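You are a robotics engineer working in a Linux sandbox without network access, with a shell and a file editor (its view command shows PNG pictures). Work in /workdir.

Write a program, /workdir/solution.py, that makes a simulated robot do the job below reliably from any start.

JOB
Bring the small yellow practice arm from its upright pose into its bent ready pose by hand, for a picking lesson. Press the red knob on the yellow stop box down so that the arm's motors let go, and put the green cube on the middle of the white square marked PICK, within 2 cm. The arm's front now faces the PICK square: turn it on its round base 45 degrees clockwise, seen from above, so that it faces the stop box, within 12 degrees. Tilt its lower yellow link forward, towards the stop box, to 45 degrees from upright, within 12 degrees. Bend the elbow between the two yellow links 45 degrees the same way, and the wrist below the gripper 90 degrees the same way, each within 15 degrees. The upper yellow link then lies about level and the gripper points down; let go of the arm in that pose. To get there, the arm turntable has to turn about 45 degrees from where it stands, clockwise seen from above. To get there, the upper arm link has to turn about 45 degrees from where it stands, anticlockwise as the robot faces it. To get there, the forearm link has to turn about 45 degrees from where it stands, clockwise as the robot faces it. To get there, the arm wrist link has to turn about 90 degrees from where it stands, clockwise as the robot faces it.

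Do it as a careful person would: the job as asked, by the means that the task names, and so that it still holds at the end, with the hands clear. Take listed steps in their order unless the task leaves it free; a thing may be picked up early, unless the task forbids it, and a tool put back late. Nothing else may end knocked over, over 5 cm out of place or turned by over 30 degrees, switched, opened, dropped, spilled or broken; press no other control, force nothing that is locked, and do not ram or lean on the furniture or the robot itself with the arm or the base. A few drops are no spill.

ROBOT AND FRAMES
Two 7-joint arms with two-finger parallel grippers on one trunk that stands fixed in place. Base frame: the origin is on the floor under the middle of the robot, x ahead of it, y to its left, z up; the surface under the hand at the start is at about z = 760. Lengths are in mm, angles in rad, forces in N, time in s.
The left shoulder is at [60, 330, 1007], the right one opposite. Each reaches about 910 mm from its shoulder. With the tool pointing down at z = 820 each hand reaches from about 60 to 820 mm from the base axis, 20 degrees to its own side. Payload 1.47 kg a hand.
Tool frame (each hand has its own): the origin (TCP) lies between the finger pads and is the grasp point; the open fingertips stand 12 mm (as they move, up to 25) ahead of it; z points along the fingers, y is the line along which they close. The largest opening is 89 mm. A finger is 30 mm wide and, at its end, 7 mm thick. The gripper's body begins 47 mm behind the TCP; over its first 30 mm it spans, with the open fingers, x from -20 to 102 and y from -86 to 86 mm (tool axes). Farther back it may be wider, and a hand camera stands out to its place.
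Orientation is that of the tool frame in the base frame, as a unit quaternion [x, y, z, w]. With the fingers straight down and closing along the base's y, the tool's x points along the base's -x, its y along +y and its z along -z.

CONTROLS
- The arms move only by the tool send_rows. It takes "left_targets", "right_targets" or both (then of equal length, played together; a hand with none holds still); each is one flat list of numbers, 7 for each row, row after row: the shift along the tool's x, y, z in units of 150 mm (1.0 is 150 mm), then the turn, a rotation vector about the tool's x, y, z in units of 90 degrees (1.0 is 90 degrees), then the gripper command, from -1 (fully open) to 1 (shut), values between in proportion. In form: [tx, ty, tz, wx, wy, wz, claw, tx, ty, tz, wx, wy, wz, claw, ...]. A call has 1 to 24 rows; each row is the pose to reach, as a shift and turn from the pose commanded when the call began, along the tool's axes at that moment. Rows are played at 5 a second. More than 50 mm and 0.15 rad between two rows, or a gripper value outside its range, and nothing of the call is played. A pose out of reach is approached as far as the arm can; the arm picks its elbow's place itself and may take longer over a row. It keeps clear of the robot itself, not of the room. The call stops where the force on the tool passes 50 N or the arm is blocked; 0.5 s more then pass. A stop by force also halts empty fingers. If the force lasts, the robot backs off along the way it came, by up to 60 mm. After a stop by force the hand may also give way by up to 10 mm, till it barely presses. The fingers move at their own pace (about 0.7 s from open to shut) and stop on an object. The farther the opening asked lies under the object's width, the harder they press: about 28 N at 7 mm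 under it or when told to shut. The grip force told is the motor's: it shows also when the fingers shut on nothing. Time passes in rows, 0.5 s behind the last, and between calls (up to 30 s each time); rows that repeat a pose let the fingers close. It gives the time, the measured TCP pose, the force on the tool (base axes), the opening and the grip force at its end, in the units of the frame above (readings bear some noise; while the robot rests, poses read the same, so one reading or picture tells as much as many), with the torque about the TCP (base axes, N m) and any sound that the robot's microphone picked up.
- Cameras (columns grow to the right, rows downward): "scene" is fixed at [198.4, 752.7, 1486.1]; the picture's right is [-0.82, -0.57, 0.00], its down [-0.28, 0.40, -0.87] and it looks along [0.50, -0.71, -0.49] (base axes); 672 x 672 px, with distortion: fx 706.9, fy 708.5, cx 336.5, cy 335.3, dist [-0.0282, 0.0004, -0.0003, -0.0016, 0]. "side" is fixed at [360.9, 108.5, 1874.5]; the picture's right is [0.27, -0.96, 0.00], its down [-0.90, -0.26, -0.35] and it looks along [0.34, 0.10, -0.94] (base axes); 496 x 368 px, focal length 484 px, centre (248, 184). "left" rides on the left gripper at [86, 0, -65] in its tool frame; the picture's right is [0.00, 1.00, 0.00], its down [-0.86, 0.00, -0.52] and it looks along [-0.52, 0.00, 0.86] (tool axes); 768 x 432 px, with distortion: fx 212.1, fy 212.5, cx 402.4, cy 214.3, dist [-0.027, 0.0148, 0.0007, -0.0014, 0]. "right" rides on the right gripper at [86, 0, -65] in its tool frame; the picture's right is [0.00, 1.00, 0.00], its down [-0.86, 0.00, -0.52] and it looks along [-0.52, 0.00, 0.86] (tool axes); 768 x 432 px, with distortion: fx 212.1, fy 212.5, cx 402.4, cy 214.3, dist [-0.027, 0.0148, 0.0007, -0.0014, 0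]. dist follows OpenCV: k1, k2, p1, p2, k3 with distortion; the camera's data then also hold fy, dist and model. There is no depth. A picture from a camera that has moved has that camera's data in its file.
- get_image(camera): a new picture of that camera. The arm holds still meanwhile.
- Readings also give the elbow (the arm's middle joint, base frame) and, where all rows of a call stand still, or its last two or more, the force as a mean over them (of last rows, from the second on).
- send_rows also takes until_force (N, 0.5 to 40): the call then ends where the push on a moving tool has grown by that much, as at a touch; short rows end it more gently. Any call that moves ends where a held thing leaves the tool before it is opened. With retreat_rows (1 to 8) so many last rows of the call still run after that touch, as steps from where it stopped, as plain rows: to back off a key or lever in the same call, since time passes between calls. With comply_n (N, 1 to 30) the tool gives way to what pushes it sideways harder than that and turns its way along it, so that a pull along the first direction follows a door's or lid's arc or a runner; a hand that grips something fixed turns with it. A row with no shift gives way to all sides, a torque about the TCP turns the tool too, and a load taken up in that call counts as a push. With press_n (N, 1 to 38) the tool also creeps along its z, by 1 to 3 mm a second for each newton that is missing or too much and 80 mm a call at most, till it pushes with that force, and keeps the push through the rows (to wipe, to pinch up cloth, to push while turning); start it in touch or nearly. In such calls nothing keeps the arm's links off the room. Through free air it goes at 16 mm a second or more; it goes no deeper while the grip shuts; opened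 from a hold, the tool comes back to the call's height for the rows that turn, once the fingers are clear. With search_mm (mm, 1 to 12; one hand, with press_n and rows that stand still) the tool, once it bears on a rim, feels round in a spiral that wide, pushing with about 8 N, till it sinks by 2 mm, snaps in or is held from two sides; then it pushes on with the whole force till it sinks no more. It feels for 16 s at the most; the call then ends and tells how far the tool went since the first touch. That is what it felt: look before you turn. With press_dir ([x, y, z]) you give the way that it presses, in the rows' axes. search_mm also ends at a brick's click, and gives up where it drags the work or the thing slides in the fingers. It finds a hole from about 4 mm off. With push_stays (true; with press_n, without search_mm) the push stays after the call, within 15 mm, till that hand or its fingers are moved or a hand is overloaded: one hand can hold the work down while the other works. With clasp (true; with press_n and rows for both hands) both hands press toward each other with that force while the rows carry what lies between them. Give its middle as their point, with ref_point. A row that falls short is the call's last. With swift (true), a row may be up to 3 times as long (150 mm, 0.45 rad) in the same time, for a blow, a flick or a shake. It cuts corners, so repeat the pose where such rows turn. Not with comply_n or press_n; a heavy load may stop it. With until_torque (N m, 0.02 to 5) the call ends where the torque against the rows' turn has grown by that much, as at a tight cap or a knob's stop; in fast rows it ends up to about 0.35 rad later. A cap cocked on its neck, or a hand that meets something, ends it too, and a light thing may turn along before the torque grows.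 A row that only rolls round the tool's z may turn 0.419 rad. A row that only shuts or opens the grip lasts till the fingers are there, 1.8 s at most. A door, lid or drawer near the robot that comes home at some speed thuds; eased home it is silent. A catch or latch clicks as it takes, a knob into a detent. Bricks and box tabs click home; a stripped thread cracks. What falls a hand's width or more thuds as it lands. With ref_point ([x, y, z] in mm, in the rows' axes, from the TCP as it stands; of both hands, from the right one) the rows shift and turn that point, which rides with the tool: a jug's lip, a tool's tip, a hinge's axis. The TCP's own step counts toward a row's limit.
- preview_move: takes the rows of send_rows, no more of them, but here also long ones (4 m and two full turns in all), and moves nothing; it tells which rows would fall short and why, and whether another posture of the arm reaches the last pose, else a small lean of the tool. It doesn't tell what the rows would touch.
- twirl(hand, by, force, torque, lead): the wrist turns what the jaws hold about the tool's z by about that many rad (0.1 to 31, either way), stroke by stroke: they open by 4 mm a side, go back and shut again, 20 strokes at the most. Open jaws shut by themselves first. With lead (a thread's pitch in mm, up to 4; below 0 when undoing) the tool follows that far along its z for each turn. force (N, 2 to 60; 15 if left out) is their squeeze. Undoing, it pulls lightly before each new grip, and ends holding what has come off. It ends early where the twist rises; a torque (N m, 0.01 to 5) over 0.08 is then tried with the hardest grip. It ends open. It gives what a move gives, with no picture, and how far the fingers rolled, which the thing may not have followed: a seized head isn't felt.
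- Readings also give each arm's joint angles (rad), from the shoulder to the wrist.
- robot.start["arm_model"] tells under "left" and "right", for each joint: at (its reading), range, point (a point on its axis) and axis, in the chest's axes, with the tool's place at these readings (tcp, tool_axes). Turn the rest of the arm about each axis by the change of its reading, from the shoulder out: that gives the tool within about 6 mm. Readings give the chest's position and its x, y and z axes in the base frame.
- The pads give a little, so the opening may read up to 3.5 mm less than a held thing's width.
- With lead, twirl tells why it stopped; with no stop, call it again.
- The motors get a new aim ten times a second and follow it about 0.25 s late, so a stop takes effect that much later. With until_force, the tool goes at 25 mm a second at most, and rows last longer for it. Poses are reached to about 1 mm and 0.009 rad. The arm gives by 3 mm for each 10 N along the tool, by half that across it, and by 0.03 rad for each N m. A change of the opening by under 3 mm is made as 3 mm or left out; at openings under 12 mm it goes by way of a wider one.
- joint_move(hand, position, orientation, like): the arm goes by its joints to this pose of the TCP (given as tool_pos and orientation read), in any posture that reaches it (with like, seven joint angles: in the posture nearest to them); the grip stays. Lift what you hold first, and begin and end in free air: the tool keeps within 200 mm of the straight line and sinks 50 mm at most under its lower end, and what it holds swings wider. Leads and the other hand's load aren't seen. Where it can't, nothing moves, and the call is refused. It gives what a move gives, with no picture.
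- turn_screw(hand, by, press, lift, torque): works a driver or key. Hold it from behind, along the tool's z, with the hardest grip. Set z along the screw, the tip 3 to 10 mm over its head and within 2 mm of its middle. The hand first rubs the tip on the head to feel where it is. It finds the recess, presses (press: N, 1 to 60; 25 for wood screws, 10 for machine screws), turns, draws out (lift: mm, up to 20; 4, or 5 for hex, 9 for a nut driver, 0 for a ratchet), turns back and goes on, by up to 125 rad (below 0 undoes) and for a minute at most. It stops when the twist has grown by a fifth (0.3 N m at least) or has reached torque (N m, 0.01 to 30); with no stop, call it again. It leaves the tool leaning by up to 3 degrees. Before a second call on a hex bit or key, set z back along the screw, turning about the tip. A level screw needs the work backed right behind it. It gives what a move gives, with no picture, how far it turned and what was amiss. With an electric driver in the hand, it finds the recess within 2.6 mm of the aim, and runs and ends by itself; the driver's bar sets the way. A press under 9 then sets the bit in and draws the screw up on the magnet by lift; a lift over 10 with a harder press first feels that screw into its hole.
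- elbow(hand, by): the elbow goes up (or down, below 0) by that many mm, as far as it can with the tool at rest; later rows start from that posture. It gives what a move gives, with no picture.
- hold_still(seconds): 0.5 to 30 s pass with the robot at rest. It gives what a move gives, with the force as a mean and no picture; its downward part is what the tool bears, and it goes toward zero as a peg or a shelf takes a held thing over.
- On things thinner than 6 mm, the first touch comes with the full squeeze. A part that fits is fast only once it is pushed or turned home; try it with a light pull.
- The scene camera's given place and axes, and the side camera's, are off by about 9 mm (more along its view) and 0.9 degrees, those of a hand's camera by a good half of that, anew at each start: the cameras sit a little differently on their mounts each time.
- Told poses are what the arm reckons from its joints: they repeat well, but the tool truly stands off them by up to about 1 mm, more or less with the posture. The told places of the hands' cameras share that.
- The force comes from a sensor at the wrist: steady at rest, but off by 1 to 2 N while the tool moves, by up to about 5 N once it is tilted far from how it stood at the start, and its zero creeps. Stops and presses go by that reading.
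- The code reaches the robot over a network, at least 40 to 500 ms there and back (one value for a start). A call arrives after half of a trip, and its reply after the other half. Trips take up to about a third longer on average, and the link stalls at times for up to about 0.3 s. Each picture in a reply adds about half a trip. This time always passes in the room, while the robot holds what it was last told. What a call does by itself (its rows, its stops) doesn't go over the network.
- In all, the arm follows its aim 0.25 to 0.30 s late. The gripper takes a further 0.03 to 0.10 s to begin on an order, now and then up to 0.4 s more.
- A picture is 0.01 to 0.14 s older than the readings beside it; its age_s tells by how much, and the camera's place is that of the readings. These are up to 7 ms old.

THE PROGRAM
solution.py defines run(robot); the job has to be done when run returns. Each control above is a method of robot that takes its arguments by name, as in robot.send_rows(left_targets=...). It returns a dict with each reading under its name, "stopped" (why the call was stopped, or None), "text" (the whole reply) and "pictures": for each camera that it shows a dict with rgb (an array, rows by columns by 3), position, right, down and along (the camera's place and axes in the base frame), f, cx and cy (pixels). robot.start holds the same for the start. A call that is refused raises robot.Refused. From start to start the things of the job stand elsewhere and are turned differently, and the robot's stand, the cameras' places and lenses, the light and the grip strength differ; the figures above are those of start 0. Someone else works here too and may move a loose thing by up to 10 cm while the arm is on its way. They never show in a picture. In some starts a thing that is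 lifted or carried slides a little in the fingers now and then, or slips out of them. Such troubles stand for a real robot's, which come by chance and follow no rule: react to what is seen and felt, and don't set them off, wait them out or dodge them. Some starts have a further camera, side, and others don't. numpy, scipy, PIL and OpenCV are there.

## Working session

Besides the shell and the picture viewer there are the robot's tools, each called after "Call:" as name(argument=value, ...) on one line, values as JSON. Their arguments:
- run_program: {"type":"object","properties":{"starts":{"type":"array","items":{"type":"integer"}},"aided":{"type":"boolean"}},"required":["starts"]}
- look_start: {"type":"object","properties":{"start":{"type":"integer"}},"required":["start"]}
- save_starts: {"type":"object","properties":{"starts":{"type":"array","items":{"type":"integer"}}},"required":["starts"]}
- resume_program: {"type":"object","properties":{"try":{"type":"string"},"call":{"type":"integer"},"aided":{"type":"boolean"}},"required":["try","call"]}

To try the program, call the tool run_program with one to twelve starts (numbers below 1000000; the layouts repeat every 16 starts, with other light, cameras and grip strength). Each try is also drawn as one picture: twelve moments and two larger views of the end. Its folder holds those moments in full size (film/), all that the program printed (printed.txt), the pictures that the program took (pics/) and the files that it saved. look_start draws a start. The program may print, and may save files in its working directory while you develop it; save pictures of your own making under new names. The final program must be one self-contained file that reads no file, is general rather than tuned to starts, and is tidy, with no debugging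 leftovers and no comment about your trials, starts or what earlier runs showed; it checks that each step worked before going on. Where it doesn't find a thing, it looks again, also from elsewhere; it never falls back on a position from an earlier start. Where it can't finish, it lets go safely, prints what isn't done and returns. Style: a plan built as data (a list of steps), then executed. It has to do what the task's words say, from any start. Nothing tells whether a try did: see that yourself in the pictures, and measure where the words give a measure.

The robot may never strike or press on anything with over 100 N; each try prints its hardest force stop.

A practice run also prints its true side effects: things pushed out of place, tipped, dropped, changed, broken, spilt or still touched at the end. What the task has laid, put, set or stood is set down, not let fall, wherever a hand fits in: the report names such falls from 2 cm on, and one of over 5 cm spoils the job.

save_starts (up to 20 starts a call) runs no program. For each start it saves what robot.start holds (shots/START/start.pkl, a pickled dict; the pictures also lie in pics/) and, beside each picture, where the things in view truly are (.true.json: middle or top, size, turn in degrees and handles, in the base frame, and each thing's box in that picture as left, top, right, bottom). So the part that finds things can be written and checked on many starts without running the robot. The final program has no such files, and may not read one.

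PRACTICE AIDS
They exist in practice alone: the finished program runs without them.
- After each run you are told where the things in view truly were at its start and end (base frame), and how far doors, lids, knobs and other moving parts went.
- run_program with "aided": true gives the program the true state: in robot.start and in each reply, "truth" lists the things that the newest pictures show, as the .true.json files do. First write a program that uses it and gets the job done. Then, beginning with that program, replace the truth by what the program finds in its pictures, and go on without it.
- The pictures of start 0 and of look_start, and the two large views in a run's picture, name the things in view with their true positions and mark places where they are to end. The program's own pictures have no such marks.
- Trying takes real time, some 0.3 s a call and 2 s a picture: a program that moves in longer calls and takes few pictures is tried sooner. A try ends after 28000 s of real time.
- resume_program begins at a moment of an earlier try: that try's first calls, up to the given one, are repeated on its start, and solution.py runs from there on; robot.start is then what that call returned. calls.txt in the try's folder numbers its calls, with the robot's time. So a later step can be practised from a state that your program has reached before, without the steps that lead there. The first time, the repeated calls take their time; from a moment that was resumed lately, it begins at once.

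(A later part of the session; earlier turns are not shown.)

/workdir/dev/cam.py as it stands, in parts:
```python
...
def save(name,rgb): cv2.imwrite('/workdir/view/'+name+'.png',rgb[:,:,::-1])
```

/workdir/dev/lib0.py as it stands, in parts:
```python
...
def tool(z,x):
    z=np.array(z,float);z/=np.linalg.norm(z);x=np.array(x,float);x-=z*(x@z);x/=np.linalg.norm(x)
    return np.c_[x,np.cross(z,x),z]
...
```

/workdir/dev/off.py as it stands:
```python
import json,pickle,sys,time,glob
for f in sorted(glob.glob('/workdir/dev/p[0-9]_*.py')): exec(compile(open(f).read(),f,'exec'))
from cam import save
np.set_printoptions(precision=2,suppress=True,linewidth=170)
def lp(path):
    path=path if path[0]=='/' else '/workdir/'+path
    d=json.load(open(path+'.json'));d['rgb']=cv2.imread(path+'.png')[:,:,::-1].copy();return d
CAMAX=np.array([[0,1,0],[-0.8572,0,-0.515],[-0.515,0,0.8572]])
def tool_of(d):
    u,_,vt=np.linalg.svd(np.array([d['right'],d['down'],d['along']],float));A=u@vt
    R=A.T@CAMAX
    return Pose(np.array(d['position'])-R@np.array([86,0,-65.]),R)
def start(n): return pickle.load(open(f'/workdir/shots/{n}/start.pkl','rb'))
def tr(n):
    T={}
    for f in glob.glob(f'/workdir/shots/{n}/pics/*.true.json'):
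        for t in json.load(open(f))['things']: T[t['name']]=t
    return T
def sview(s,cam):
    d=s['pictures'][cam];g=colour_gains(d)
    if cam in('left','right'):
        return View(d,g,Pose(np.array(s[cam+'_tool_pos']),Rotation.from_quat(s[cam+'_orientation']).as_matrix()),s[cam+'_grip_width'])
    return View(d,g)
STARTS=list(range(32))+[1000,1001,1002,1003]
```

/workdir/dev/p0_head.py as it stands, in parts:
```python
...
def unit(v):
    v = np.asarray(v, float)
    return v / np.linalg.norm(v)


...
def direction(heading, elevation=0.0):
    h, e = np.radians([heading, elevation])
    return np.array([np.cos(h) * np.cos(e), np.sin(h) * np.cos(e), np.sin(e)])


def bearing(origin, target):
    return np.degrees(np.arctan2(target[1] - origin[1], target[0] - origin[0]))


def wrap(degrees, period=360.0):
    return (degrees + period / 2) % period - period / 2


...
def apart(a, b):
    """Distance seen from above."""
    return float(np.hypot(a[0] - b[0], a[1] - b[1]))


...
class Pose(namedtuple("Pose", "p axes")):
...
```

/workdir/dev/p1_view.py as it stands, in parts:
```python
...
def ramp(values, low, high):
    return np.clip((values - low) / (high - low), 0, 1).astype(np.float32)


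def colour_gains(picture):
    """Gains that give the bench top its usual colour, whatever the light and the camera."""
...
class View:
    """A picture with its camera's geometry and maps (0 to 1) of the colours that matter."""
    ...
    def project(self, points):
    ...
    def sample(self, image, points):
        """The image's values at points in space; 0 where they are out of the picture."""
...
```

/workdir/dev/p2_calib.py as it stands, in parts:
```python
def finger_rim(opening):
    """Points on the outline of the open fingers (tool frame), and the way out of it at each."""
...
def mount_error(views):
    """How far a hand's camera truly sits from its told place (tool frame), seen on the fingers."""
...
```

View /workdir/view/a.png

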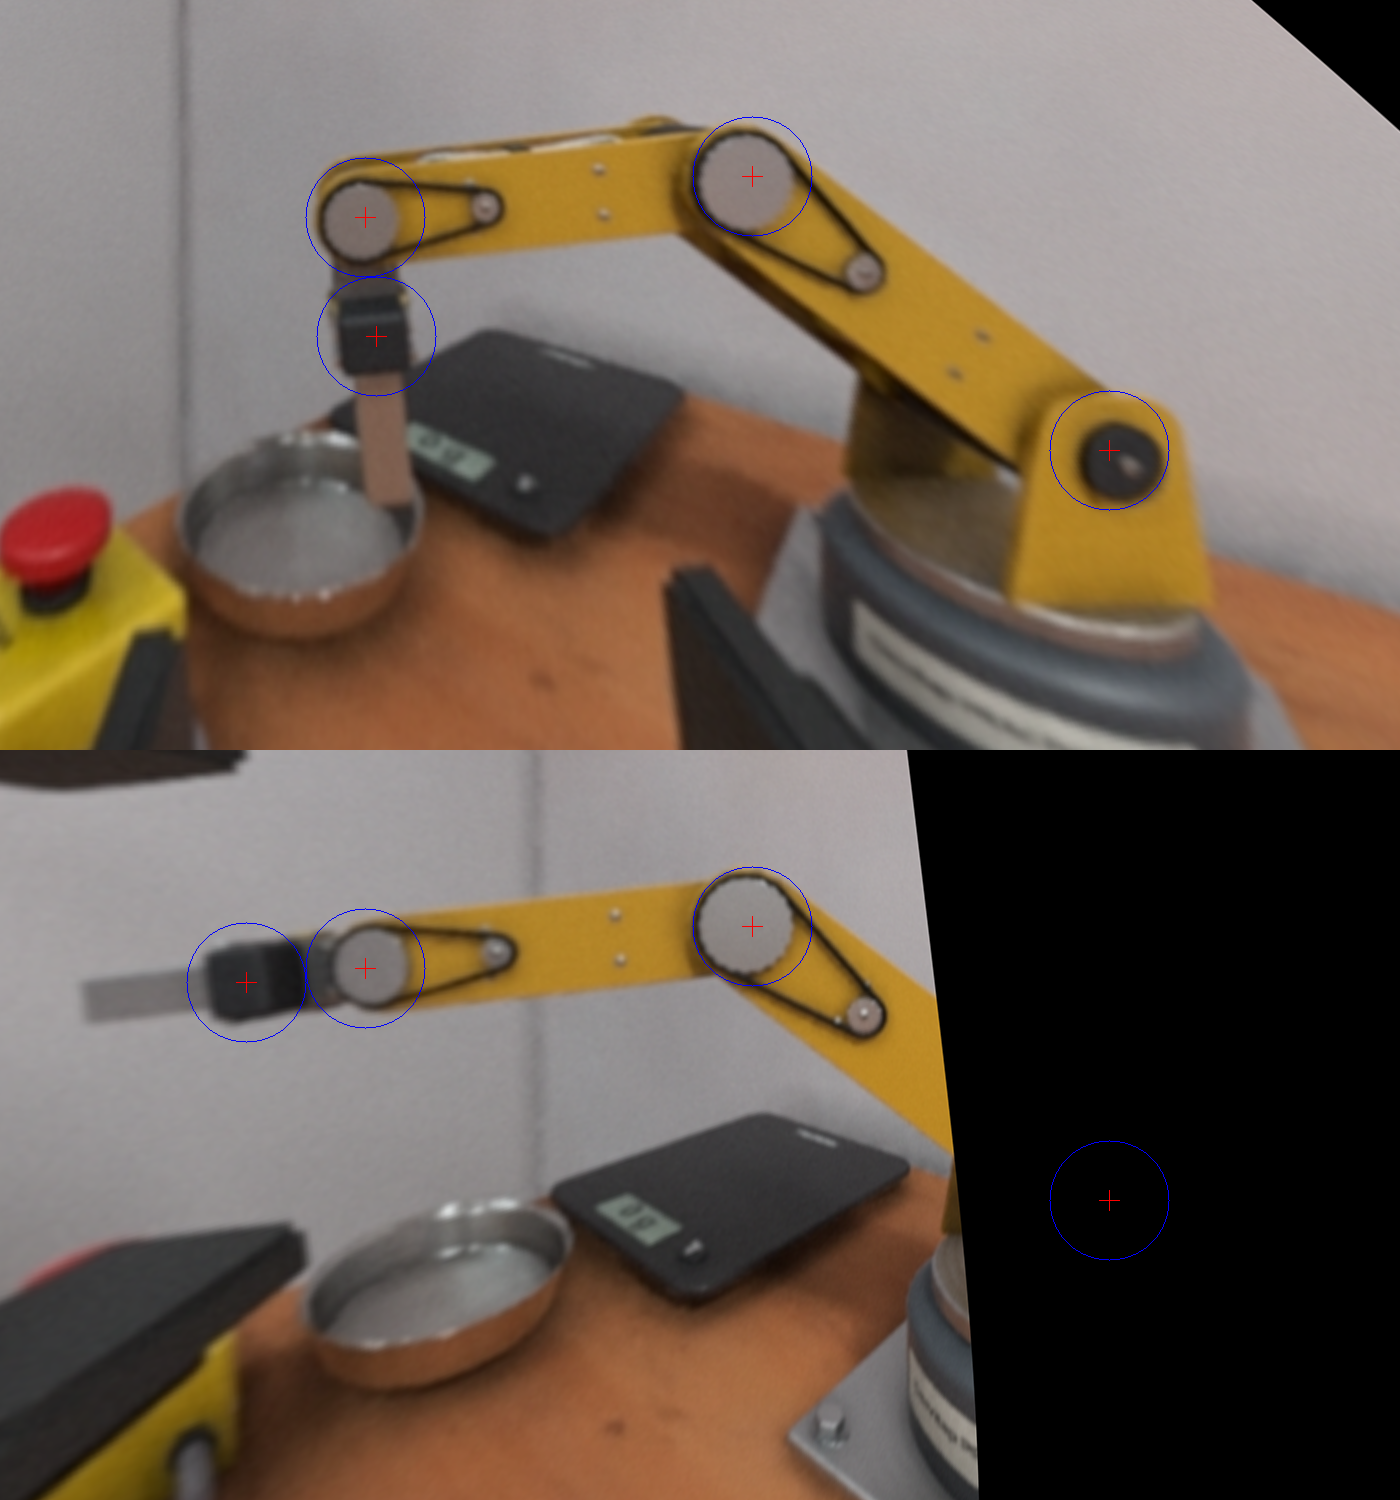

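```bash
cd /workdir/dev; cat > t_f2.py <<'E'
from off import *
G=colour_gains(lp('shots/4/pics/000_left'))
def hv(p,w=88.9):
    d=lp(p);v=View(d,G,tool_of(d),w);v.rgb=d['rgb'];return v
ims=[]
for p in ('shots/4/pics/000_left','runs/003_start4/pics/000_left','runs/004_start4/pics/073_left'):
    v=hv(p);e=mount_error([v]);print(CAMAX@e)
    v.position=v.told_position+v.tool.axes@e
    im=cv2.resize(v.rgb[240:360,270:550],None,fx=5,fy=5,interpolation=cv2.INTER_CUBIC)
    im=(255*(im/255.)**0.6).astype(np.uint8)
    P,O=finger_rim(v.opening);uv=(v.project(v.tool.p+P@v.tool.axes.T)-[270,240]+0.5)*5
    for q in uv: cv2.circle(im,tuple(q.astype(int)),1,(0,255,0),-1)
    ims.append(im)
save('a',np.vstack(ims))
s=start(4);print(s['left_grip_width'],s['left_tool_pos'],tool_of(lp('shots/4/pics/000_left')).p)
E
python3 t_f2.py
```

```text
[-4.75 -0.15 -9.96]
[-4.75 -0.15 -9.96]
[ -4.75  -0.15 -10.05]
88.9 [366.8, 138.6, 1251.0] [ 368.7   138.72 1247.86]
```

View /workdir/view/a.png

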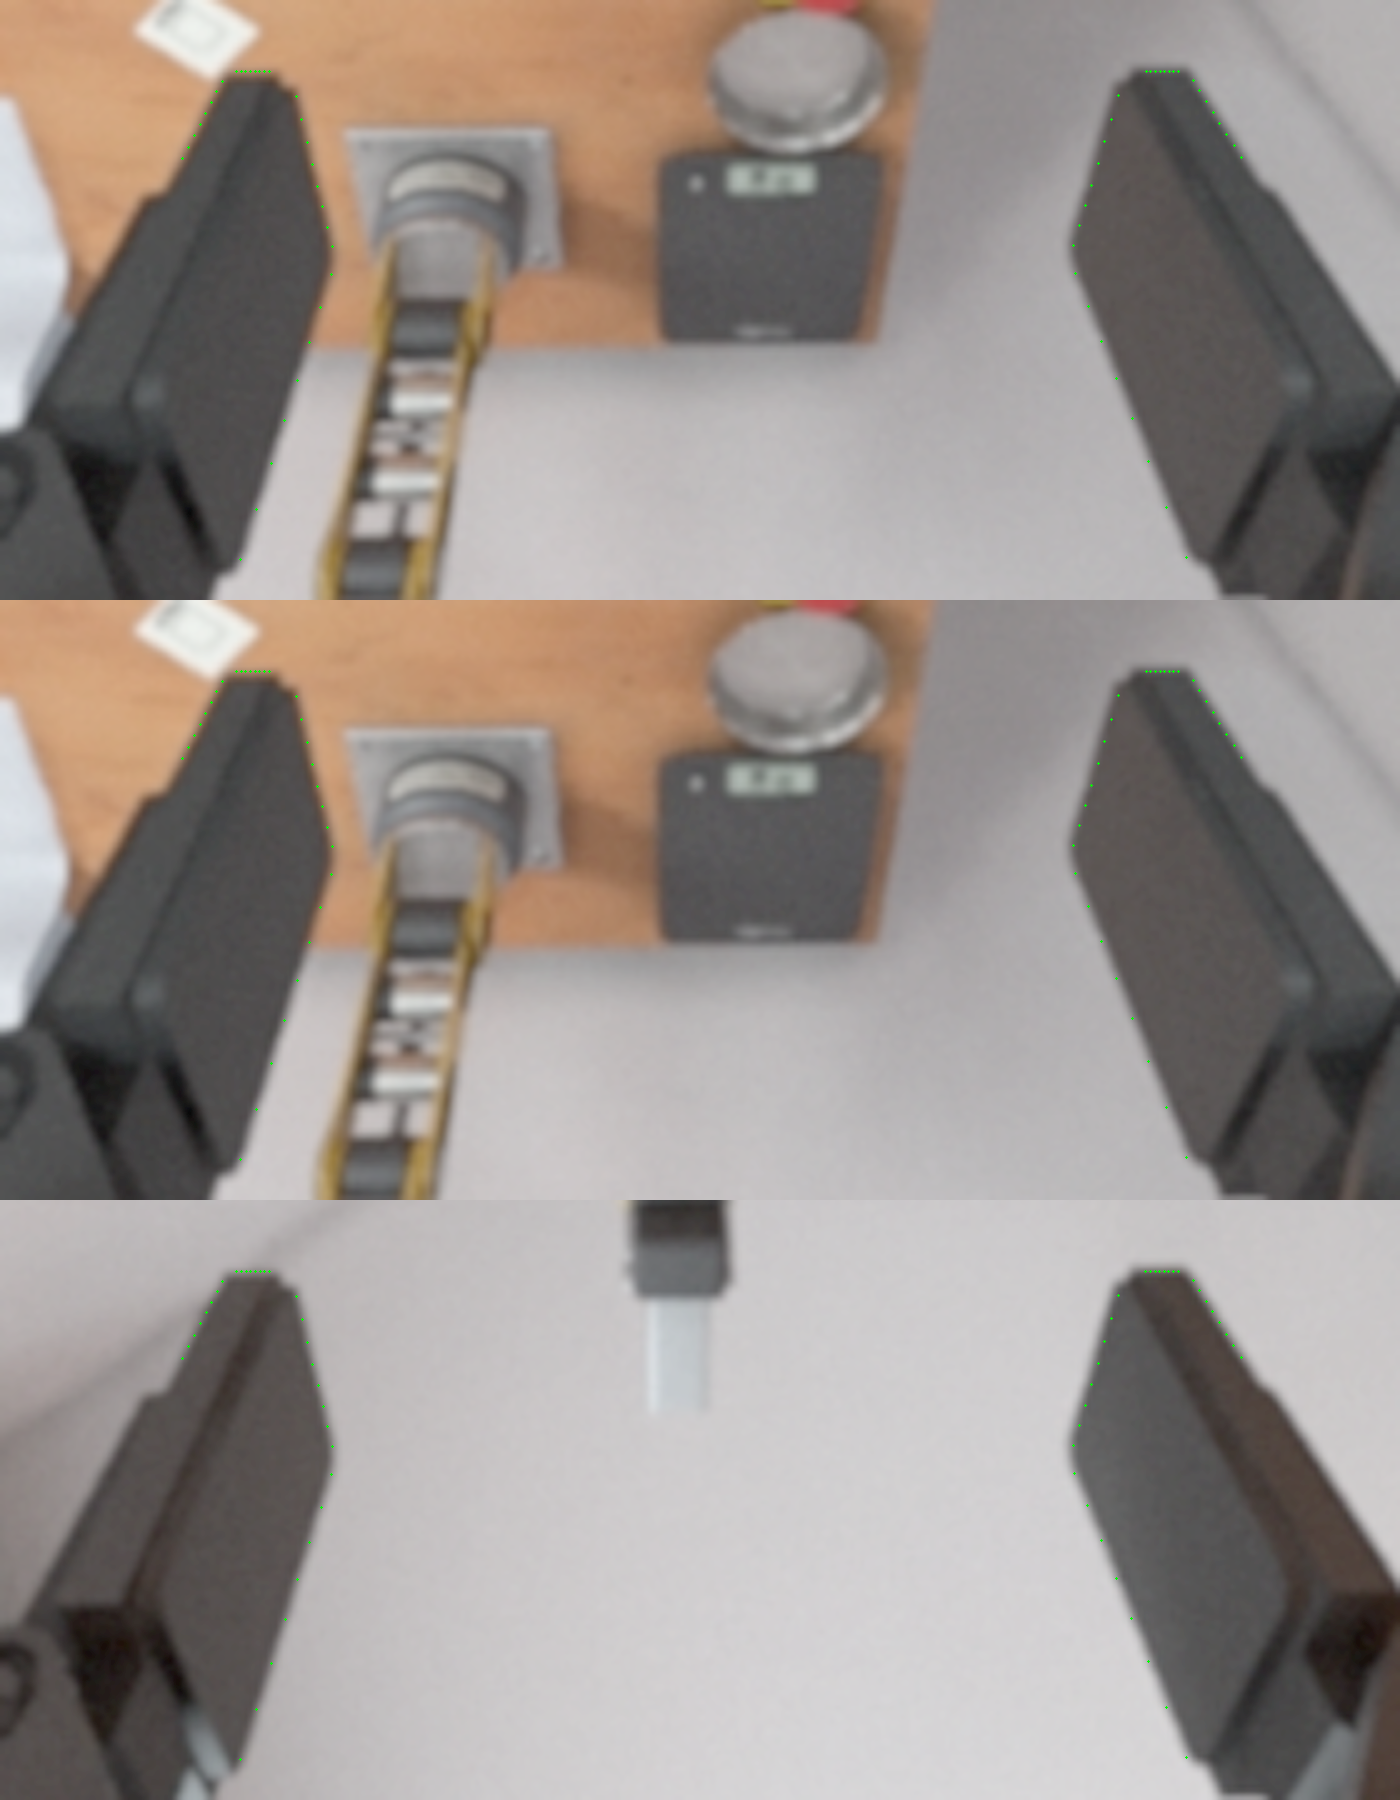

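```bash
cd /workdir/dev; cat > p3_find.py <<'E'
# ---------------------------------------------------------------- finding things roughly

CUBE = 25.0
KNOB_TOP = TABLE + 89
SHOULDER = TABLE + 115
BENCH = box(np.arange(200, 1101, 5.0), np.arange(-650, 651, 5.0), [0.0])


def ring(radius, z, count=8):
    return np.array([radius * direction(h) + z * UP for h in np.arange(count) * 360 / count])


def share(view, colour, places, offsets):
    """For each place, how much of the colour lies on the offsets around it."""
    return view.sample(getattr(view, colour), places[:, None] + offsets).mean(axis=1)


def best_place(views, places, vote):
    """The place that most views vote for, and its votes."""
    votes = sum(vote(view, places) for view in views)
    return places[np.argmax(votes)], votes.max()


def cube_vote(view, places):
    green = share(view, "green", places, ring(5, TABLE + CUBE / 2, 4))
    return green * (1 - ramp(share(view, "green", places, ring(38, TABLE + CUBE / 2)), 0.05, 0.3))


def knob_vote(view, places):
    red = share(view, "red", places, ring(10, KNOB_TOP - 4, 6))
    yellow = share(view, "yellow", places, np.vstack([ring(30, TABLE + 20), ring(30, TABLE + 45)]))
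    return red * ramp(yellow, 0.1, 0.6)


def arm_vote(view, places):
    levels = [ramp(share(view, "yellow", places, ring(24, SHOULDER + z, 10)), 0, 0.15)
              for z in range(-20, 281, 30)]
    return np.mean(levels, axis=0) ** 2


def sticker_vote(view, places):
    white = share(view, "white", places, np.vstack([ring(8, TABLE, 4), ring(22, TABLE)]))
    return white * (1 - ramp(share(view, "white", places, ring(55, TABLE, 12)), 0.1, 0.5))
E
cat > t_c.py <<'E'
from off import *
for n in STARTS:
    s=start(n);T=tr(n);V={}
    for c in s['pictures']:
        v=V[c]=sview(s,c)
        if v.tool is not None: v.position=v.told_position+v.tool.axes@mount_error([v])
    t0=time.time();line=f'{n} {len(V)} '
    for use in (list(V.values()),[V[c] for c in V if c!='side'],[V['left'],V['right']]):
        res={}
        for k,vote,t in (('cube',cube_vote,T['test cube']['centre']),('knob',knob_vote,T['emergency stop knob']['centre']),('arm',arm_vote,T['arm turntable']['pivot'])):
            p,sc=best_place(use,BENCH,vote);res[k]=p;line+=f'{k} {apart(p,t):3.0f}/{sc:.1f} '
        d=BENCH-res['arm'];off=wrap(np.degrees(np.arctan2(d[:,1],d[:,0]))-bearing(res['arm'],res['knob'])-45)
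        pl=BENCH[(abs(off)<18)&(abs(np.hypot(d[:,0],d[:,1])-270)<150)]
        p,sc=best_place(use,pl,sticker_vote);line+=f"pick {apart(p,T['pick sticker']['top']):3.0f}/{sc:.1f} | "
    print(line,round(time.time()-t0,1),flush=True)
E
python3 t_c.py
```

```text
0 4 cube   7/3.9 knob   5/3.5 arm   7/1.2 pick   0/3.9 | cube   7/2.9 knob   5/2.5 arm   7/1.2 pick   0/2.9 | cube   6/2.0 knob  18/1.7 arm 440/0.4 pick 416/0.2 |  4.9
1 4 cube   8/3.3 knob  10/3.3 arm   5/1.3 pick   7/3.8 | cube   6/2.9 knob  10/2.6 arm  11/1.0 pick   7/2.9 | cube   6/1.9 knob   7/1.8 arm 421/0.3 pick 561/0.3 |  4.5
2 4 cube   5/2.6 knob   0/2.7 arm 417/1.2 pick 543/0.5 | cube   8/2.0 knob  11/2.3 arm  46/1.1 pick  10/2.5 | cube   8/2.0 knob   5/2.0 arm 451/0.3 pick 443/0.2 |  4.4
3 4 cube   9/2.8 knob   5/3.0 arm  32/1.3 pick   5/3.6 | cube   4/2.0 knob   7/2.3 arm  38/1.2 pick  11/2.7 | cube   4/1.9 knob   5/2.0 arm 410/0.3 pick 401/0.2 |  4.4
4 4 cube   3/2.7 knob   0/3.5 arm   5/1.5 pick   7/3.9 | cube   8/2.2 knob   7/3.0 arm   5/1.1 pick   7/3.0 | cube   4/1.9 knob   7/2.0 arm 419/0.3 pick 559/0.3 |  4.6
5 4 cube   6/4.0 knob   7/3.7 arm   5/1.5 pick   7/4.0 | cube   6/3.0 knob  11/2.9 arm   5/1.2 pick   7/3.0 | cube   3/2.0 knob  10/2.0 arm 431/0.4 pick 454/0.3 |  4.3
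6 4 cube   9/3.3 knob   5/3.2 arm   5/2.2 pick   0/3.9 | cube   3/3.0 knob   7/2.3 arm   5/1.3 pick   0/2.9 | cube   3/2.0 knob  11/2.0 arm  22/0.3 pick   5/2.0 |  4.3
7 4 cube   3/3.7 knob   7/3.2 arm  11/1.3 pick   5/3.9 | cube   2/3.0 knob   5/2.7 arm  15/1.0 pick   5/2.9 | cube   5/2.0 knob  10/2.0 arm 423/0.4 pick 554/0.3 |  4.2
8 4 cube   5/2.7 knob  14/2.6 arm  65/1.3 pick  10/3.4 | cube  12/2.5 knob  18/2.3 arm  47/1.2 pick  14/2.7 | cube   7/2.0 knob  14/2.0 arm 419/0.3 pick 517/0.2 |  4.1
9 4 cube   2/3.0 knob   0/3.0 arm  16/1.5 pick   5/3.3 | cube   2/2.0 knob   5/2.0 arm  16/1.1 pick   5/2.3 | cube   2/2.0 knob   5/2.0 arm  47/0.4 pick   5/2.0 |  4.4
10 4 cube   4/3.0 knob   7/3.6 arm  22/1.4 pick   5/3.9 | cube   9/2.0 knob   7/2.7 arm  21/1.1 pick  10/2.9 | cube   9/2.0 knob   5/2.0 arm 429/0.3 pick 411/0.2 |  4.2
11 4 cube   3/3.7 knob   7/3.4 arm   5/2.1 pick   7/3.9 | cube   4/3.0 knob   0/2.5 arm   5/1.2 pick   5/2.9 | cube   8/2.0 knob   7/2.0 arm 401/0.3 pick 568/0.3 |  4.3
12 4 cube   6/3.9 knob   7/3.9 arm   7/1.7 pick   7/3.9 | cube   4/3.0 knob   7/2.9 arm  40/1.1 pick   7/3.0 | cube   1/2.0 knob   7/2.0 arm 424/0.4 pick 436/0.2 |  4.4
13 4 cube   2/3.4 knob   0/3.7 arm   7/1.2 pick   5/3.7 | cube   6/2.7 knob   0/2.8 arm  10/1.1 pick   5/2.8 | cube   5/2.0 knob   7/2.0 arm 421/0.3 pick 530/0.3 |  4.4
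14 4 cube   9/3.3 knob   5/3.1 arm  22/1.2 pick   5/3.8 | cube   2/3.0 knob   5/3.0 arm  10/1.1 pick   5/3.0 | cube   5/2.0 knob   5/2.0 arm 421/0.4 pick 456/0.2 |  4.2
15 4 cube   6/2.9 knob   7/3.0 arm   7/1.3 pick   0/3.7 | cube   6/2.9 knob   7/3.0 arm   0/1.3 pick   0/3.0 | cube   8/2.0 knob  10/2.0 arm 429/0.4 pick 576/0.3 |  4.4
16 4 cube   7/3.4 knob   7/3.2 arm  16/2.0 pick   5/3.8 | cube   7/2.4 knob   5/2.5 arm  34/1.1 pick   5/2.8 | cube   6/2.0 knob  10/2.0 arm 440/0.4 pick 438/0.2 |  4.4
17 4 cube   5/3.5 knob   5/3.4 arm  21/1.9 pick   0/3.7 | cube   5/2.6 knob   5/2.5 arm  30/1.0 pick   5/2.8 | cube   5/2.0 knob   5/2.0 arm 427/0.3 pick 522/0.4 |  4.3
18 4 cube  22/2.1 knob  20/2.9 arm  36/1.6 pick  11/3.5 | cube   2/1.9 knob   5/2.3 arm  36/1.6 pick  11/2.6 | cube   2/1.9 knob   5/2.0 arm  36/0.7 pick   5/2.0 |  4.4
19 4 cube   4/3.2 knob   5/3.2 arm  16/1.9 pick   5/3.6 | cube   4/2.6 knob   0/2.5 arm  29/1.0 pick   7/2.8 | cube   4/2.0 knob   7/1.9 arm 414/0.3 pick 541/0.2 |  4.5
20 4 cube   8/2.3 knob   0/3.1 arm  21/1.3 pick   5/3.8 | cube   4/2.0 knob   0/2.8 arm  11/1.0 pick   0/2.9 | cube   4/2.0 knob   5/2.0 arm 427/0.4 pick 557/0.3 |  4.4
21 4 cube   9/3.0 knob   5/3.3 arm 389/1.2 pick 399/0.3 | cube   3/2.4 knob   5/2.6 arm  64/1.0 pick   7/2.8 | cube   5/2.0 knob   7/2.0 arm 414/0.3 pick 597/0.3 |  4.5
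22 4 cube   2/3.2 knob   0/3.0 arm  21/1.4 pick   5/3.7 | cube   6/3.0 knob   5/2.8 arm   0/1.3 pick  10/2.9 | cube   3/2.0 knob   7/2.0 arm 406/0.3 pick 434/0.2 |  4.2
23 4 cube   6/3.9 knob   5/4.0 arm  11/1.5 pick  11/3.9 | cube   6/2.9 knob   5/3.0 arm   7/1.1 pick  11/2.9 | cube   6/2.0 knob   7/2.0 arm 416/0.4 pick 592/0.3 |  4.2
24 4 cube  10/3.6 knob  10/3.2 arm   5/1.2 pick  11/3.9 | cube   2/2.9 knob   5/2.5 arm   5/1.0 pick   5/2.9 | cube   2/1.9 knob   5/2.0 arm 421/0.3 pick 553/0.3 |  4.3
25 4 cube   6/4.0 knob   7/4.0 arm  16/1.3 pick   5/4.0 | cube   5/3.0 knob  11/3.0 arm  74/1.1 pick   5/3.0 | cube   5/2.0 knob  11/2.0 arm 403/0.3 pick 465/0.2 |  4.2
26 4 cube   3/3.7 knob   5/3.8 arm   5/2.1 pick   0/3.9 | cube   2/2.9 knob   5/2.9 arm   5/1.2 pick   5/3.0 | cube   2/2.0 knob   0/2.0 arm 405/0.3 pick 535/0.3 |  4.2
27 4 cube   8/3.4 knob   7/3.3 arm  18/1.6 pick   7/3.8 | cube   8/2.6 knob   7/2.3 arm   5/1.1 pick   7/2.9 | cube   4/2.0 knob   5/2.0 arm 423/0.3 pick 541/0.4 |  4.3
28 4 cube  10/3.0 knob  10/2.9 arm  56/1.2 pick   7/3.2 | cube   6/2.0 knob  10/2.0 arm  25/1.1 pick  21/2.3 | cube   6/2.0 knob   5/2.0 arm 407/0.3 pick 587/0.2 |  4.2
29 4 cube   9/2.8 knob  10/3.0 arm   5/1.5 pick   5/3.7 | cube   9/2.8 knob  10/2.7 arm   5/1.2 pick  10/2.9 | cube   8/2.0 knob  14/2.0 arm 416/0.3 pick 513/0.3 |  4.1
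30 4 cube   2/2.9 knob   5/3.7 arm 402/1.2 pick 585/0.3 | cube   3/2.2 knob   5/2.9 arm  16/1.0 pick   0/3.0 | cube   2/1.9 knob   5/1.9 arm 421/0.3 pick 613/0.3 |  4.4
31 4 cube   2/3.7 knob   5/3.3 arm  15/1.3 pick   5/3.9 | cube   5/2.9 knob  10/2.7 arm  62/1.0 pick  10/2.9 | cube   2/2.0 knob   5/1.9 arm 410/0.3 pick 432/0.2 |  4.3
1000 4 cube   3/3.2 knob   0/3.2 arm  43/1.2 pick   5/3.7 | cube   2/2.9 knob   5/2.9 arm   5/1.1 pick   7/3.0 | cube   2/2.0 knob   7/2.0 arm 434/0.3 pick 600/0.3 |  4.7
1001 4 cube   3/3.9 knob   5/3.7 arm 392/1.3 pick 507/0.4 | cube   3/2.9 knob   5/2.8 arm   7/1.0 pick   7/2.8 | cube   9/2.0 knob   7/2.0 arm 447/0.4 pick 565/0.4 |  4.2
1002 4 cube   7/3.5 knob  10/3.0 arm 425/1.3 pick 445/0.5 | cube   7/2.7 knob  16/2.4 arm  67/1.0 pick  10/2.8 | cube   2/2.0 knob   5/2.0 arm 446/0.3 pick 561/0.3 |  4.2
1003 4 cube   8/3.3 knob   5/3.1 arm  30/1.5 pick   7/3.7 | cube  11/2.8 knob   5/2.6 arm  45/1.0 pick  11/2.8 | cube   4/2.0 knob   7/2.0 arm 414/0.3 pick 504/0.2 |  4.5
```

```bash
cd /workdir/dev; cat > p3_find.py <<'E'
# ---------------------------------------------------------------- finding things roughly

CUBE = 25.0
KNOB_TOP = TABLE + 89
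SHOULDER = TABLE + 115
BENCH = box(np.arange(200, 1101, 6.0), np.arange(-650, 651, 6.0), [0.0])


def ring(radius, z, count=8):
    return np.array([radius * direction(h) + z * UP for h in np.arange(count) * 360 / count])


def share(view, colour, places, offsets):
    """For each place, how much of the colour lies on the offsets around it."""
    return view.sample(getattr(view, colour), places[:, None] + offsets).mean(axis=1)


def patch_votes(views, places, colour, inside, outside, allowed):
    """Per place, how many views show the colour inside and at most the allowed share outside."""
    return sum(share(view, colour, places, inside)
               * (1 - ramp(share(view, colour, places, outside), allowed / 5, allowed)) for view in views)


def cube_votes(views, places):
    height = TABLE + CUBE / 2
    return patch_votes(views, places, "green", ring(5, height, 4), ring(38, height), 0.3)


def sticker_votes(views, places):
    inside = np.vstack([ring(8, TABLE, 4), ring(22, TABLE)])
    return patch_votes(views, places, "white", inside, ring(55, TABLE, 12), 0.5)


def knob_votes(views, places):
    casing = np.vstack([ring(30, TABLE + 20), ring(30, TABLE + 45)])
    return sum(share(view, "red", places, ring(10, KNOB_TOP - 4, 6))
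               * ramp(share(view, "yellow", places, casing), 0.1, 0.6) for view in views)


def arm_votes(views, places):
    """A foot that stands free on the bench, with a yellow column on it."""
    column = sum(np.mean([ramp(share(view, "yellow", places, ring(24, SHOULDER + z, 10)), 0, 0.15)
                          for z in range(-20, 281, 50)], axis=0) ** 3 for view in views)
    foot = patch_votes(views, places, "clutter", ring(50, TABLE + 5), ring(100, TABLE, 12), 1.0)
    return np.minimum(column, 1) * foot
E
cat > t_c.py <<'E'
from off import *
def bp(votes,use,pl):
    v=votes(use,pl);return pl[v.argmax()],v.max()
for n in STARTS:
    s=start(n);T=tr(n);V={}
    for c in s['pictures']:
        v=V[c]=sview(s,c)
        if v.tool is not None: v.position=v.told_position+v.tool.axes@mount_error([v])
    t0=time.time();line=f'{n} {len(V)} '
    for use in (list(V.values()),[V[c] for c in V if c!='side']):
        res={}
        for k,vote,t in (('cube',cube_votes,T['test cube']['centre']),('knob',knob_votes,T['emergency stop knob']['centre']),('arm',arm_votes,T['arm turntable']['pivot'])):
            v=vote(use,BENCH);p,sc=BENCH[v.argmax()],v.max();res[k]=p;line+=f'{k} {apart(p,t):3.0f}/{sc:.1f}/{v[np.hypot(*(BENCH-p)[:,:2].T)>80].max():.1f} '
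        d=BENCH-res['arm'];off=wrap(np.degrees(np.arctan2(d[:,1],d[:,0]))-bearing(res['arm'],res['knob'])-45)
        pl=BENCH[(abs(off)<18)&(abs(np.hypot(d[:,0],d[:,1])-270)<150)]
        p,sc=bp(sticker_votes,use,pl);line+=f"pick {apart(p,T['pick sticker']['top']):3.0f}/{sc:.1f} | "
    print(line,round(time.time()-t0,1),flush=True)
E
python3 t_c.py
```

```text
0 4 cube   5/3.9/1.0 knob   6/3.4/0.0 arm  10/3.1/1.4 pick   6/3.8 | cube   5/3.0/1.0 knob   6/2.4/0.0 arm  10/2.3/1.0 pick   6/2.9 |  2.0
1 4 cube  10/3.3/0.7 knob  10/3.2/0.0 arm   6/3.8/1.6 pick   6/3.8 | cube   4/2.9/0.7 knob   8/2.7/0.0 arm   6/2.8/1.0 pick   6/2.9 |  1.7
2 4 cube   4/2.6/0.8 knob   4/2.7/0.0 arm  29/3.4/1.2 pick   7/3.2 | cube   4/2.0/0.8 knob   4/2.3/0.0 arm  29/2.6/0.9 pick  13/2.4 |  1.8
3 4 cube   7/2.9/0.9 knob   4/2.9/0.0 arm  40/3.0/1.2 pick   7/3.6 | cube   5/2.0/0.8 knob   4/2.3/0.0 arm  40/2.4/0.9 pick  10/2.8 |  1.8
4 4 cube   2/2.7/0.8 knob   4/3.4/0.0 arm   6/3.8/2.0 pick   7/3.9 | cube   8/2.2/0.7 knob   4/3.0/0.0 arm   6/2.9/1.0 pick   7/3.0 |  1.8
5 4 cube   7/4.0/0.7 knob  10/3.9/0.0 arm  19/3.7/1.3 pick   9/4.0 | cube   3/3.0/0.7 knob  10/2.9/0.0 arm  19/2.9/0.9 pick   9/3.0 |  1.8
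6 4 cube  11/3.3/0.7 knob   4/3.2/0.0 arm   2/3.8/1.3 pick   2/3.9 | cube   3/2.9/0.7 knob   4/2.4/0.0 arm   8/2.9/0.8 pick   2/2.9 |  1.8
7 4 cube   4/3.7/0.7 knob   4/3.2/0.0 arm   7/3.8/1.7 pick   6/3.8 | cube   2/3.0/0.6 knob   3/2.6/0.0 arm  12/2.9/1.2 pick   6/2.9 |  1.8
8 4 cube   4/2.6/0.9 knob  11/2.4/0.0 arm  30/3.6/1.1 pick   9/3.4 | cube   9/2.4/0.9 knob  20/2.1/0.0 arm  30/2.8/0.9 pick  13/2.7 |  1.8
9 4 cube   4/3.0/0.6 knob   3/2.9/0.0 arm  15/3.3/1.4 pick  10/3.4 | cube   4/2.0/0.5 knob   4/2.0/0.0 arm  15/2.1/1.2 pick  10/2.4 |  1.8
10 4 cube   6/3.0/0.8 knob   4/3.5/0.0 arm  20/3.7/1.2 pick   6/3.9 | cube   6/2.0/0.8 knob  10/2.6/0.0 arm  20/2.7/0.8 pick   6/2.9 |  1.9
11 4 cube   4/3.6/0.9 knob   6/3.4/0.0 arm   3/3.9/1.3 pick   4/3.9 | cube   4/2.8/0.9 knob   6/2.5/0.0 arm   3/3.0/1.0 pick   4/2.9 |  2.0
12 4 cube   9/3.9/1.3 knob   4/3.9/0.0 arm   4/3.9/2.1 pick   6/4.0 | cube   3/3.0/1.2 knob   4/3.0/0.0 arm   4/3.0/1.3 pick   6/3.0 |  1.9
13 4 cube   3/3.3/0.8 knob   3/3.8/0.0 arm  14/3.6/1.2 pick   4/3.7 | cube   3/2.6/0.8 knob   3/2.9/0.0 arm  14/2.7/0.9 pick   7/2.8 |  1.9
14 4 cube   6/3.2/0.6 knob   4/3.1/0.0 arm   4/3.8/1.2 pick   4/3.8 | cube   1/3.0/0.6 knob   4/3.0/0.0 arm   6/3.0/1.1 pick   2/3.0 |  1.8
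15 4 cube   8/2.9/0.7 knob   8/3.0/0.0 arm   4/3.8/1.5 pick   4/3.7 | cube   8/2.9/0.7 knob   8/3.0/0.0 arm   6/2.9/1.0 pick   6/2.9 |  2.0
16 4 cube   5/3.4/0.9 knob   6/3.1/0.0 arm  14/3.7/1.0 pick   7/3.8 | cube   5/2.5/0.9 knob   4/2.5/0.0 arm  18/2.6/0.6 pick   7/2.8 |  2.0
17 4 cube   3/3.5/0.8 knob   3/3.4/0.0 arm   6/3.6/0.9 pick   4/3.6 | cube   3/2.5/0.7 knob   3/2.5/0.0 arm  19/2.6/0.7 pick   4/2.7 |  1.8
18 4 cube   9/2.2/0.7 knob  16/2.9/0.0 arm  31/3.4/1.5 pick  21/3.5 | cube   4/1.9/0.6 knob  10/2.3/0.0 arm  31/2.5/0.8 pick  21/2.5 |  2.0
19 4 cube   6/3.1/0.9 knob  11/3.2/0.0 arm   4/3.7/1.4 pick   4/3.6 | cube   7/2.6/0.9 knob   4/2.4/0.0 arm   4/2.9/1.0 pick   7/2.8 |  1.8
20 4 cube   4/2.3/0.7 knob   3/3.3/0.0 arm   4/3.8/1.2 pick   6/3.7 | cube   2/2.0/0.7 knob   3/3.0/0.0 arm   4/2.9/0.8 pick   2/2.9 |  1.8
21 4 cube   7/3.0/0.5 knob   6/3.2/0.0 arm  24/3.2/1.7 pick   4/3.6 | cube   3/2.3/0.4 knob   2/2.5/0.0 arm  24/2.5/0.8 pick   9/2.8 |  1.8
22 4 cube   4/3.0/1.0 knob   4/2.9/0.0 arm   2/3.7/1.2 pick   7/3.7 | cube   8/3.0/1.0 knob   4/2.7/0.0 arm  10/2.9/1.0 pick   4/2.9 |  1.8
23 4 cube   8/4.0/1.0 knob   4/3.9/0.0 arm  15/3.8/1.2 pick  12/3.9 | cube   8/3.0/1.0 knob   4/3.0/0.0 arm   2/2.7/0.9 pick  12/2.9 |  1.8
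24 4 cube   9/3.7/0.6 knob   8/3.2/0.0 arm   4/3.8/1.2 pick   8/3.9 | cube   4/2.8/0.6 knob   4/2.4/0.0 arm   3/3.0/0.9 pick   9/2.9 |  1.9
25 4 cube   5/4.0/1.0 knob   4/4.0/0.0 arm  10/3.7/1.5 pick   6/4.0 | cube   4/3.0/1.0 knob   4/3.0/0.0 arm   4/2.8/1.2 pick   7/3.0 |  1.9
26 4 cube   1/3.7/0.7 knob   4/3.8/0.0 arm   7/3.9/1.2 pick   4/3.9 | cube   1/2.8/0.7 knob   3/2.8/0.0 arm   6/2.9/0.8 pick   7/2.9 |  1.9
27 4 cube  11/3.4/1.2 knob   9/3.1/0.0 arm  10/3.9/1.4 pick   6/3.8 | cube  11/2.6/1.1 knob   3/2.3/0.0 arm   4/2.8/1.0 pick   6/2.8 |  1.9
28 4 cube   9/3.0/0.8 knob   4/2.9/0.0 arm   3/3.4/1.6 pick   6/3.2 | cube   3/2.0/0.8 knob   3/2.0/0.0 arm   9/2.5/1.0 pick   6/2.3 |  1.8
29 4 cube   3/2.9/0.9 knob  10/2.9/0.0 arm  13/3.8/1.9 pick   6/3.6 | cube  12/2.7/0.9 knob  10/2.6/0.0 arm  13/2.9/0.8 pick  13/2.8 |  2.0
30 4 cube   1/2.8/0.6 knob   8/3.4/0.0 arm  14/3.4/1.2 pick   2/3.9 | cube   1/2.3/0.6 knob   4/2.8/0.0 arm  14/2.7/0.7 pick   2/2.9 |  1.8
31 4 cube   1/3.6/0.9 knob   3/3.4/0.0 arm  23/3.8/1.5 pick   8/3.9 | cube   7/2.7/0.9 knob   8/2.8/0.0 arm  28/2.7/1.1 pick   8/3.0 |  1.7
1000 4 cube   4/3.2/1.0 knob   3/3.3/0.0 arm   3/3.9/1.4 pick   3/3.8 | cube   4/2.9/1.0 knob   3/2.8/0.0 arm   3/3.0/0.9 pick   4/3.0 |  1.8
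1001 4 cube   5/3.6/0.7 knob   3/3.7/0.0 arm  23/3.3/1.6 pick   2/3.8 | cube   5/2.8/0.6 knob   9/2.9/0.0 arm  23/2.7/0.7 pick   2/2.8 |  1.8
1002 4 cube   8/3.3/0.8 knob   4/3.0/0.0 arm  28/3.7/1.1 pick   8/3.8 | cube   6/2.8/0.7 knob  15/2.5/0.0 arm  28/2.9/0.6 pick   8/2.8 |  1.8
1003 4 cube  11/3.2/1.0 knob   4/3.0/0.0 arm   4/3.6/1.1 pick   4/3.6 | cube   6/2.8/1.0 knob   8/2.7/0.0 arm  16/2.7/0.8 pick  11/2.8 |  1.8
```

```bash
cd /workdir/dev; cat >> off.py <<'E'
def mount(n,h):
    s=start(n);R=Rotation.from_quat(s[h+'_orientation']).as_matrix()
    return R.T@(np.array(s['pictures'][h]['position'])-s[h+'_tool_pos'])
def hview(p,n,h='left',w=88.9):
    d=lp(p);t=tool_of(d);t=Pose(np.array(d['position'])-t.axes@mount(n,h),t.axes)
    v=View(d,colour_gains(start(n)['pictures'][h]),t,w);v.rgb=d['rgb']
    v.position=v.told_position+t.axes@mount_error([sview(start(n),h)]);return v
def ortho(v,p0,u,w,W,H,res):
    a,b=np.meshgrid(np.arange(W)*res,np.arange(H)*res)
    P=np.array(p0)+a[...,None]*np.array(u)+b[...,None]*np.array(w)
    uv=v.project(P).astype(np.float32)
    return cv2.remap(v.rgb,uv[...,0],uv[...,1],cv2.INTER_CUBIC)
E
cat > t_o.py <<'E'
from off import *
ims=[]
for p,c in (('017',(670,130,760)),('002',(640,380,843))):
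    v=hview(f'runs/002_start0/pics/{p}_left',0)
    im=ortho(v,np.array(c)+[60,60,0],[0,-1,0],[-1,0,0],600,600,0.2)
    cv2.drawMarker(im,(300,300),(0,0,255));cv2.circle(im,(300,300),100,(0,0,255));ims.append(im)
v=hview('runs/004_start4/pics/120_left',4);c=np.array([640,230,843.]);w=unit(np.cross(c-v.position,UP))
print(v.position)
im=ortho(v,c-60*w+60*UP,w,-UP,600,600,0.2);cv2.drawMarker(im,(300,300),(0,0,255));cv2.circle(im,(300,300),100,(0,0,255));ims.append(im)
save('a',np.hstack(ims))
s=start(0);print(np.array(s['arm_model']['right']['range']).T,np.array(s['arm_model']['left']['range']).T)
E
python3 t_o.py
```

```text
[ 544.92   -7.99 1000.78]
[[-3.05 -2.02 -3.05 -0.05 -3.05 -1.66 -3.05]
 [ 3.05  2.06  3.05  3.16  3.05  3.11  3.05]] [[-3.05 -2.02 -3.05 -0.05 -3.05 -1.66 -3.05]
 [ 3.05  2.06  3.05  3.16  3.05  3.11  3.05]]
```

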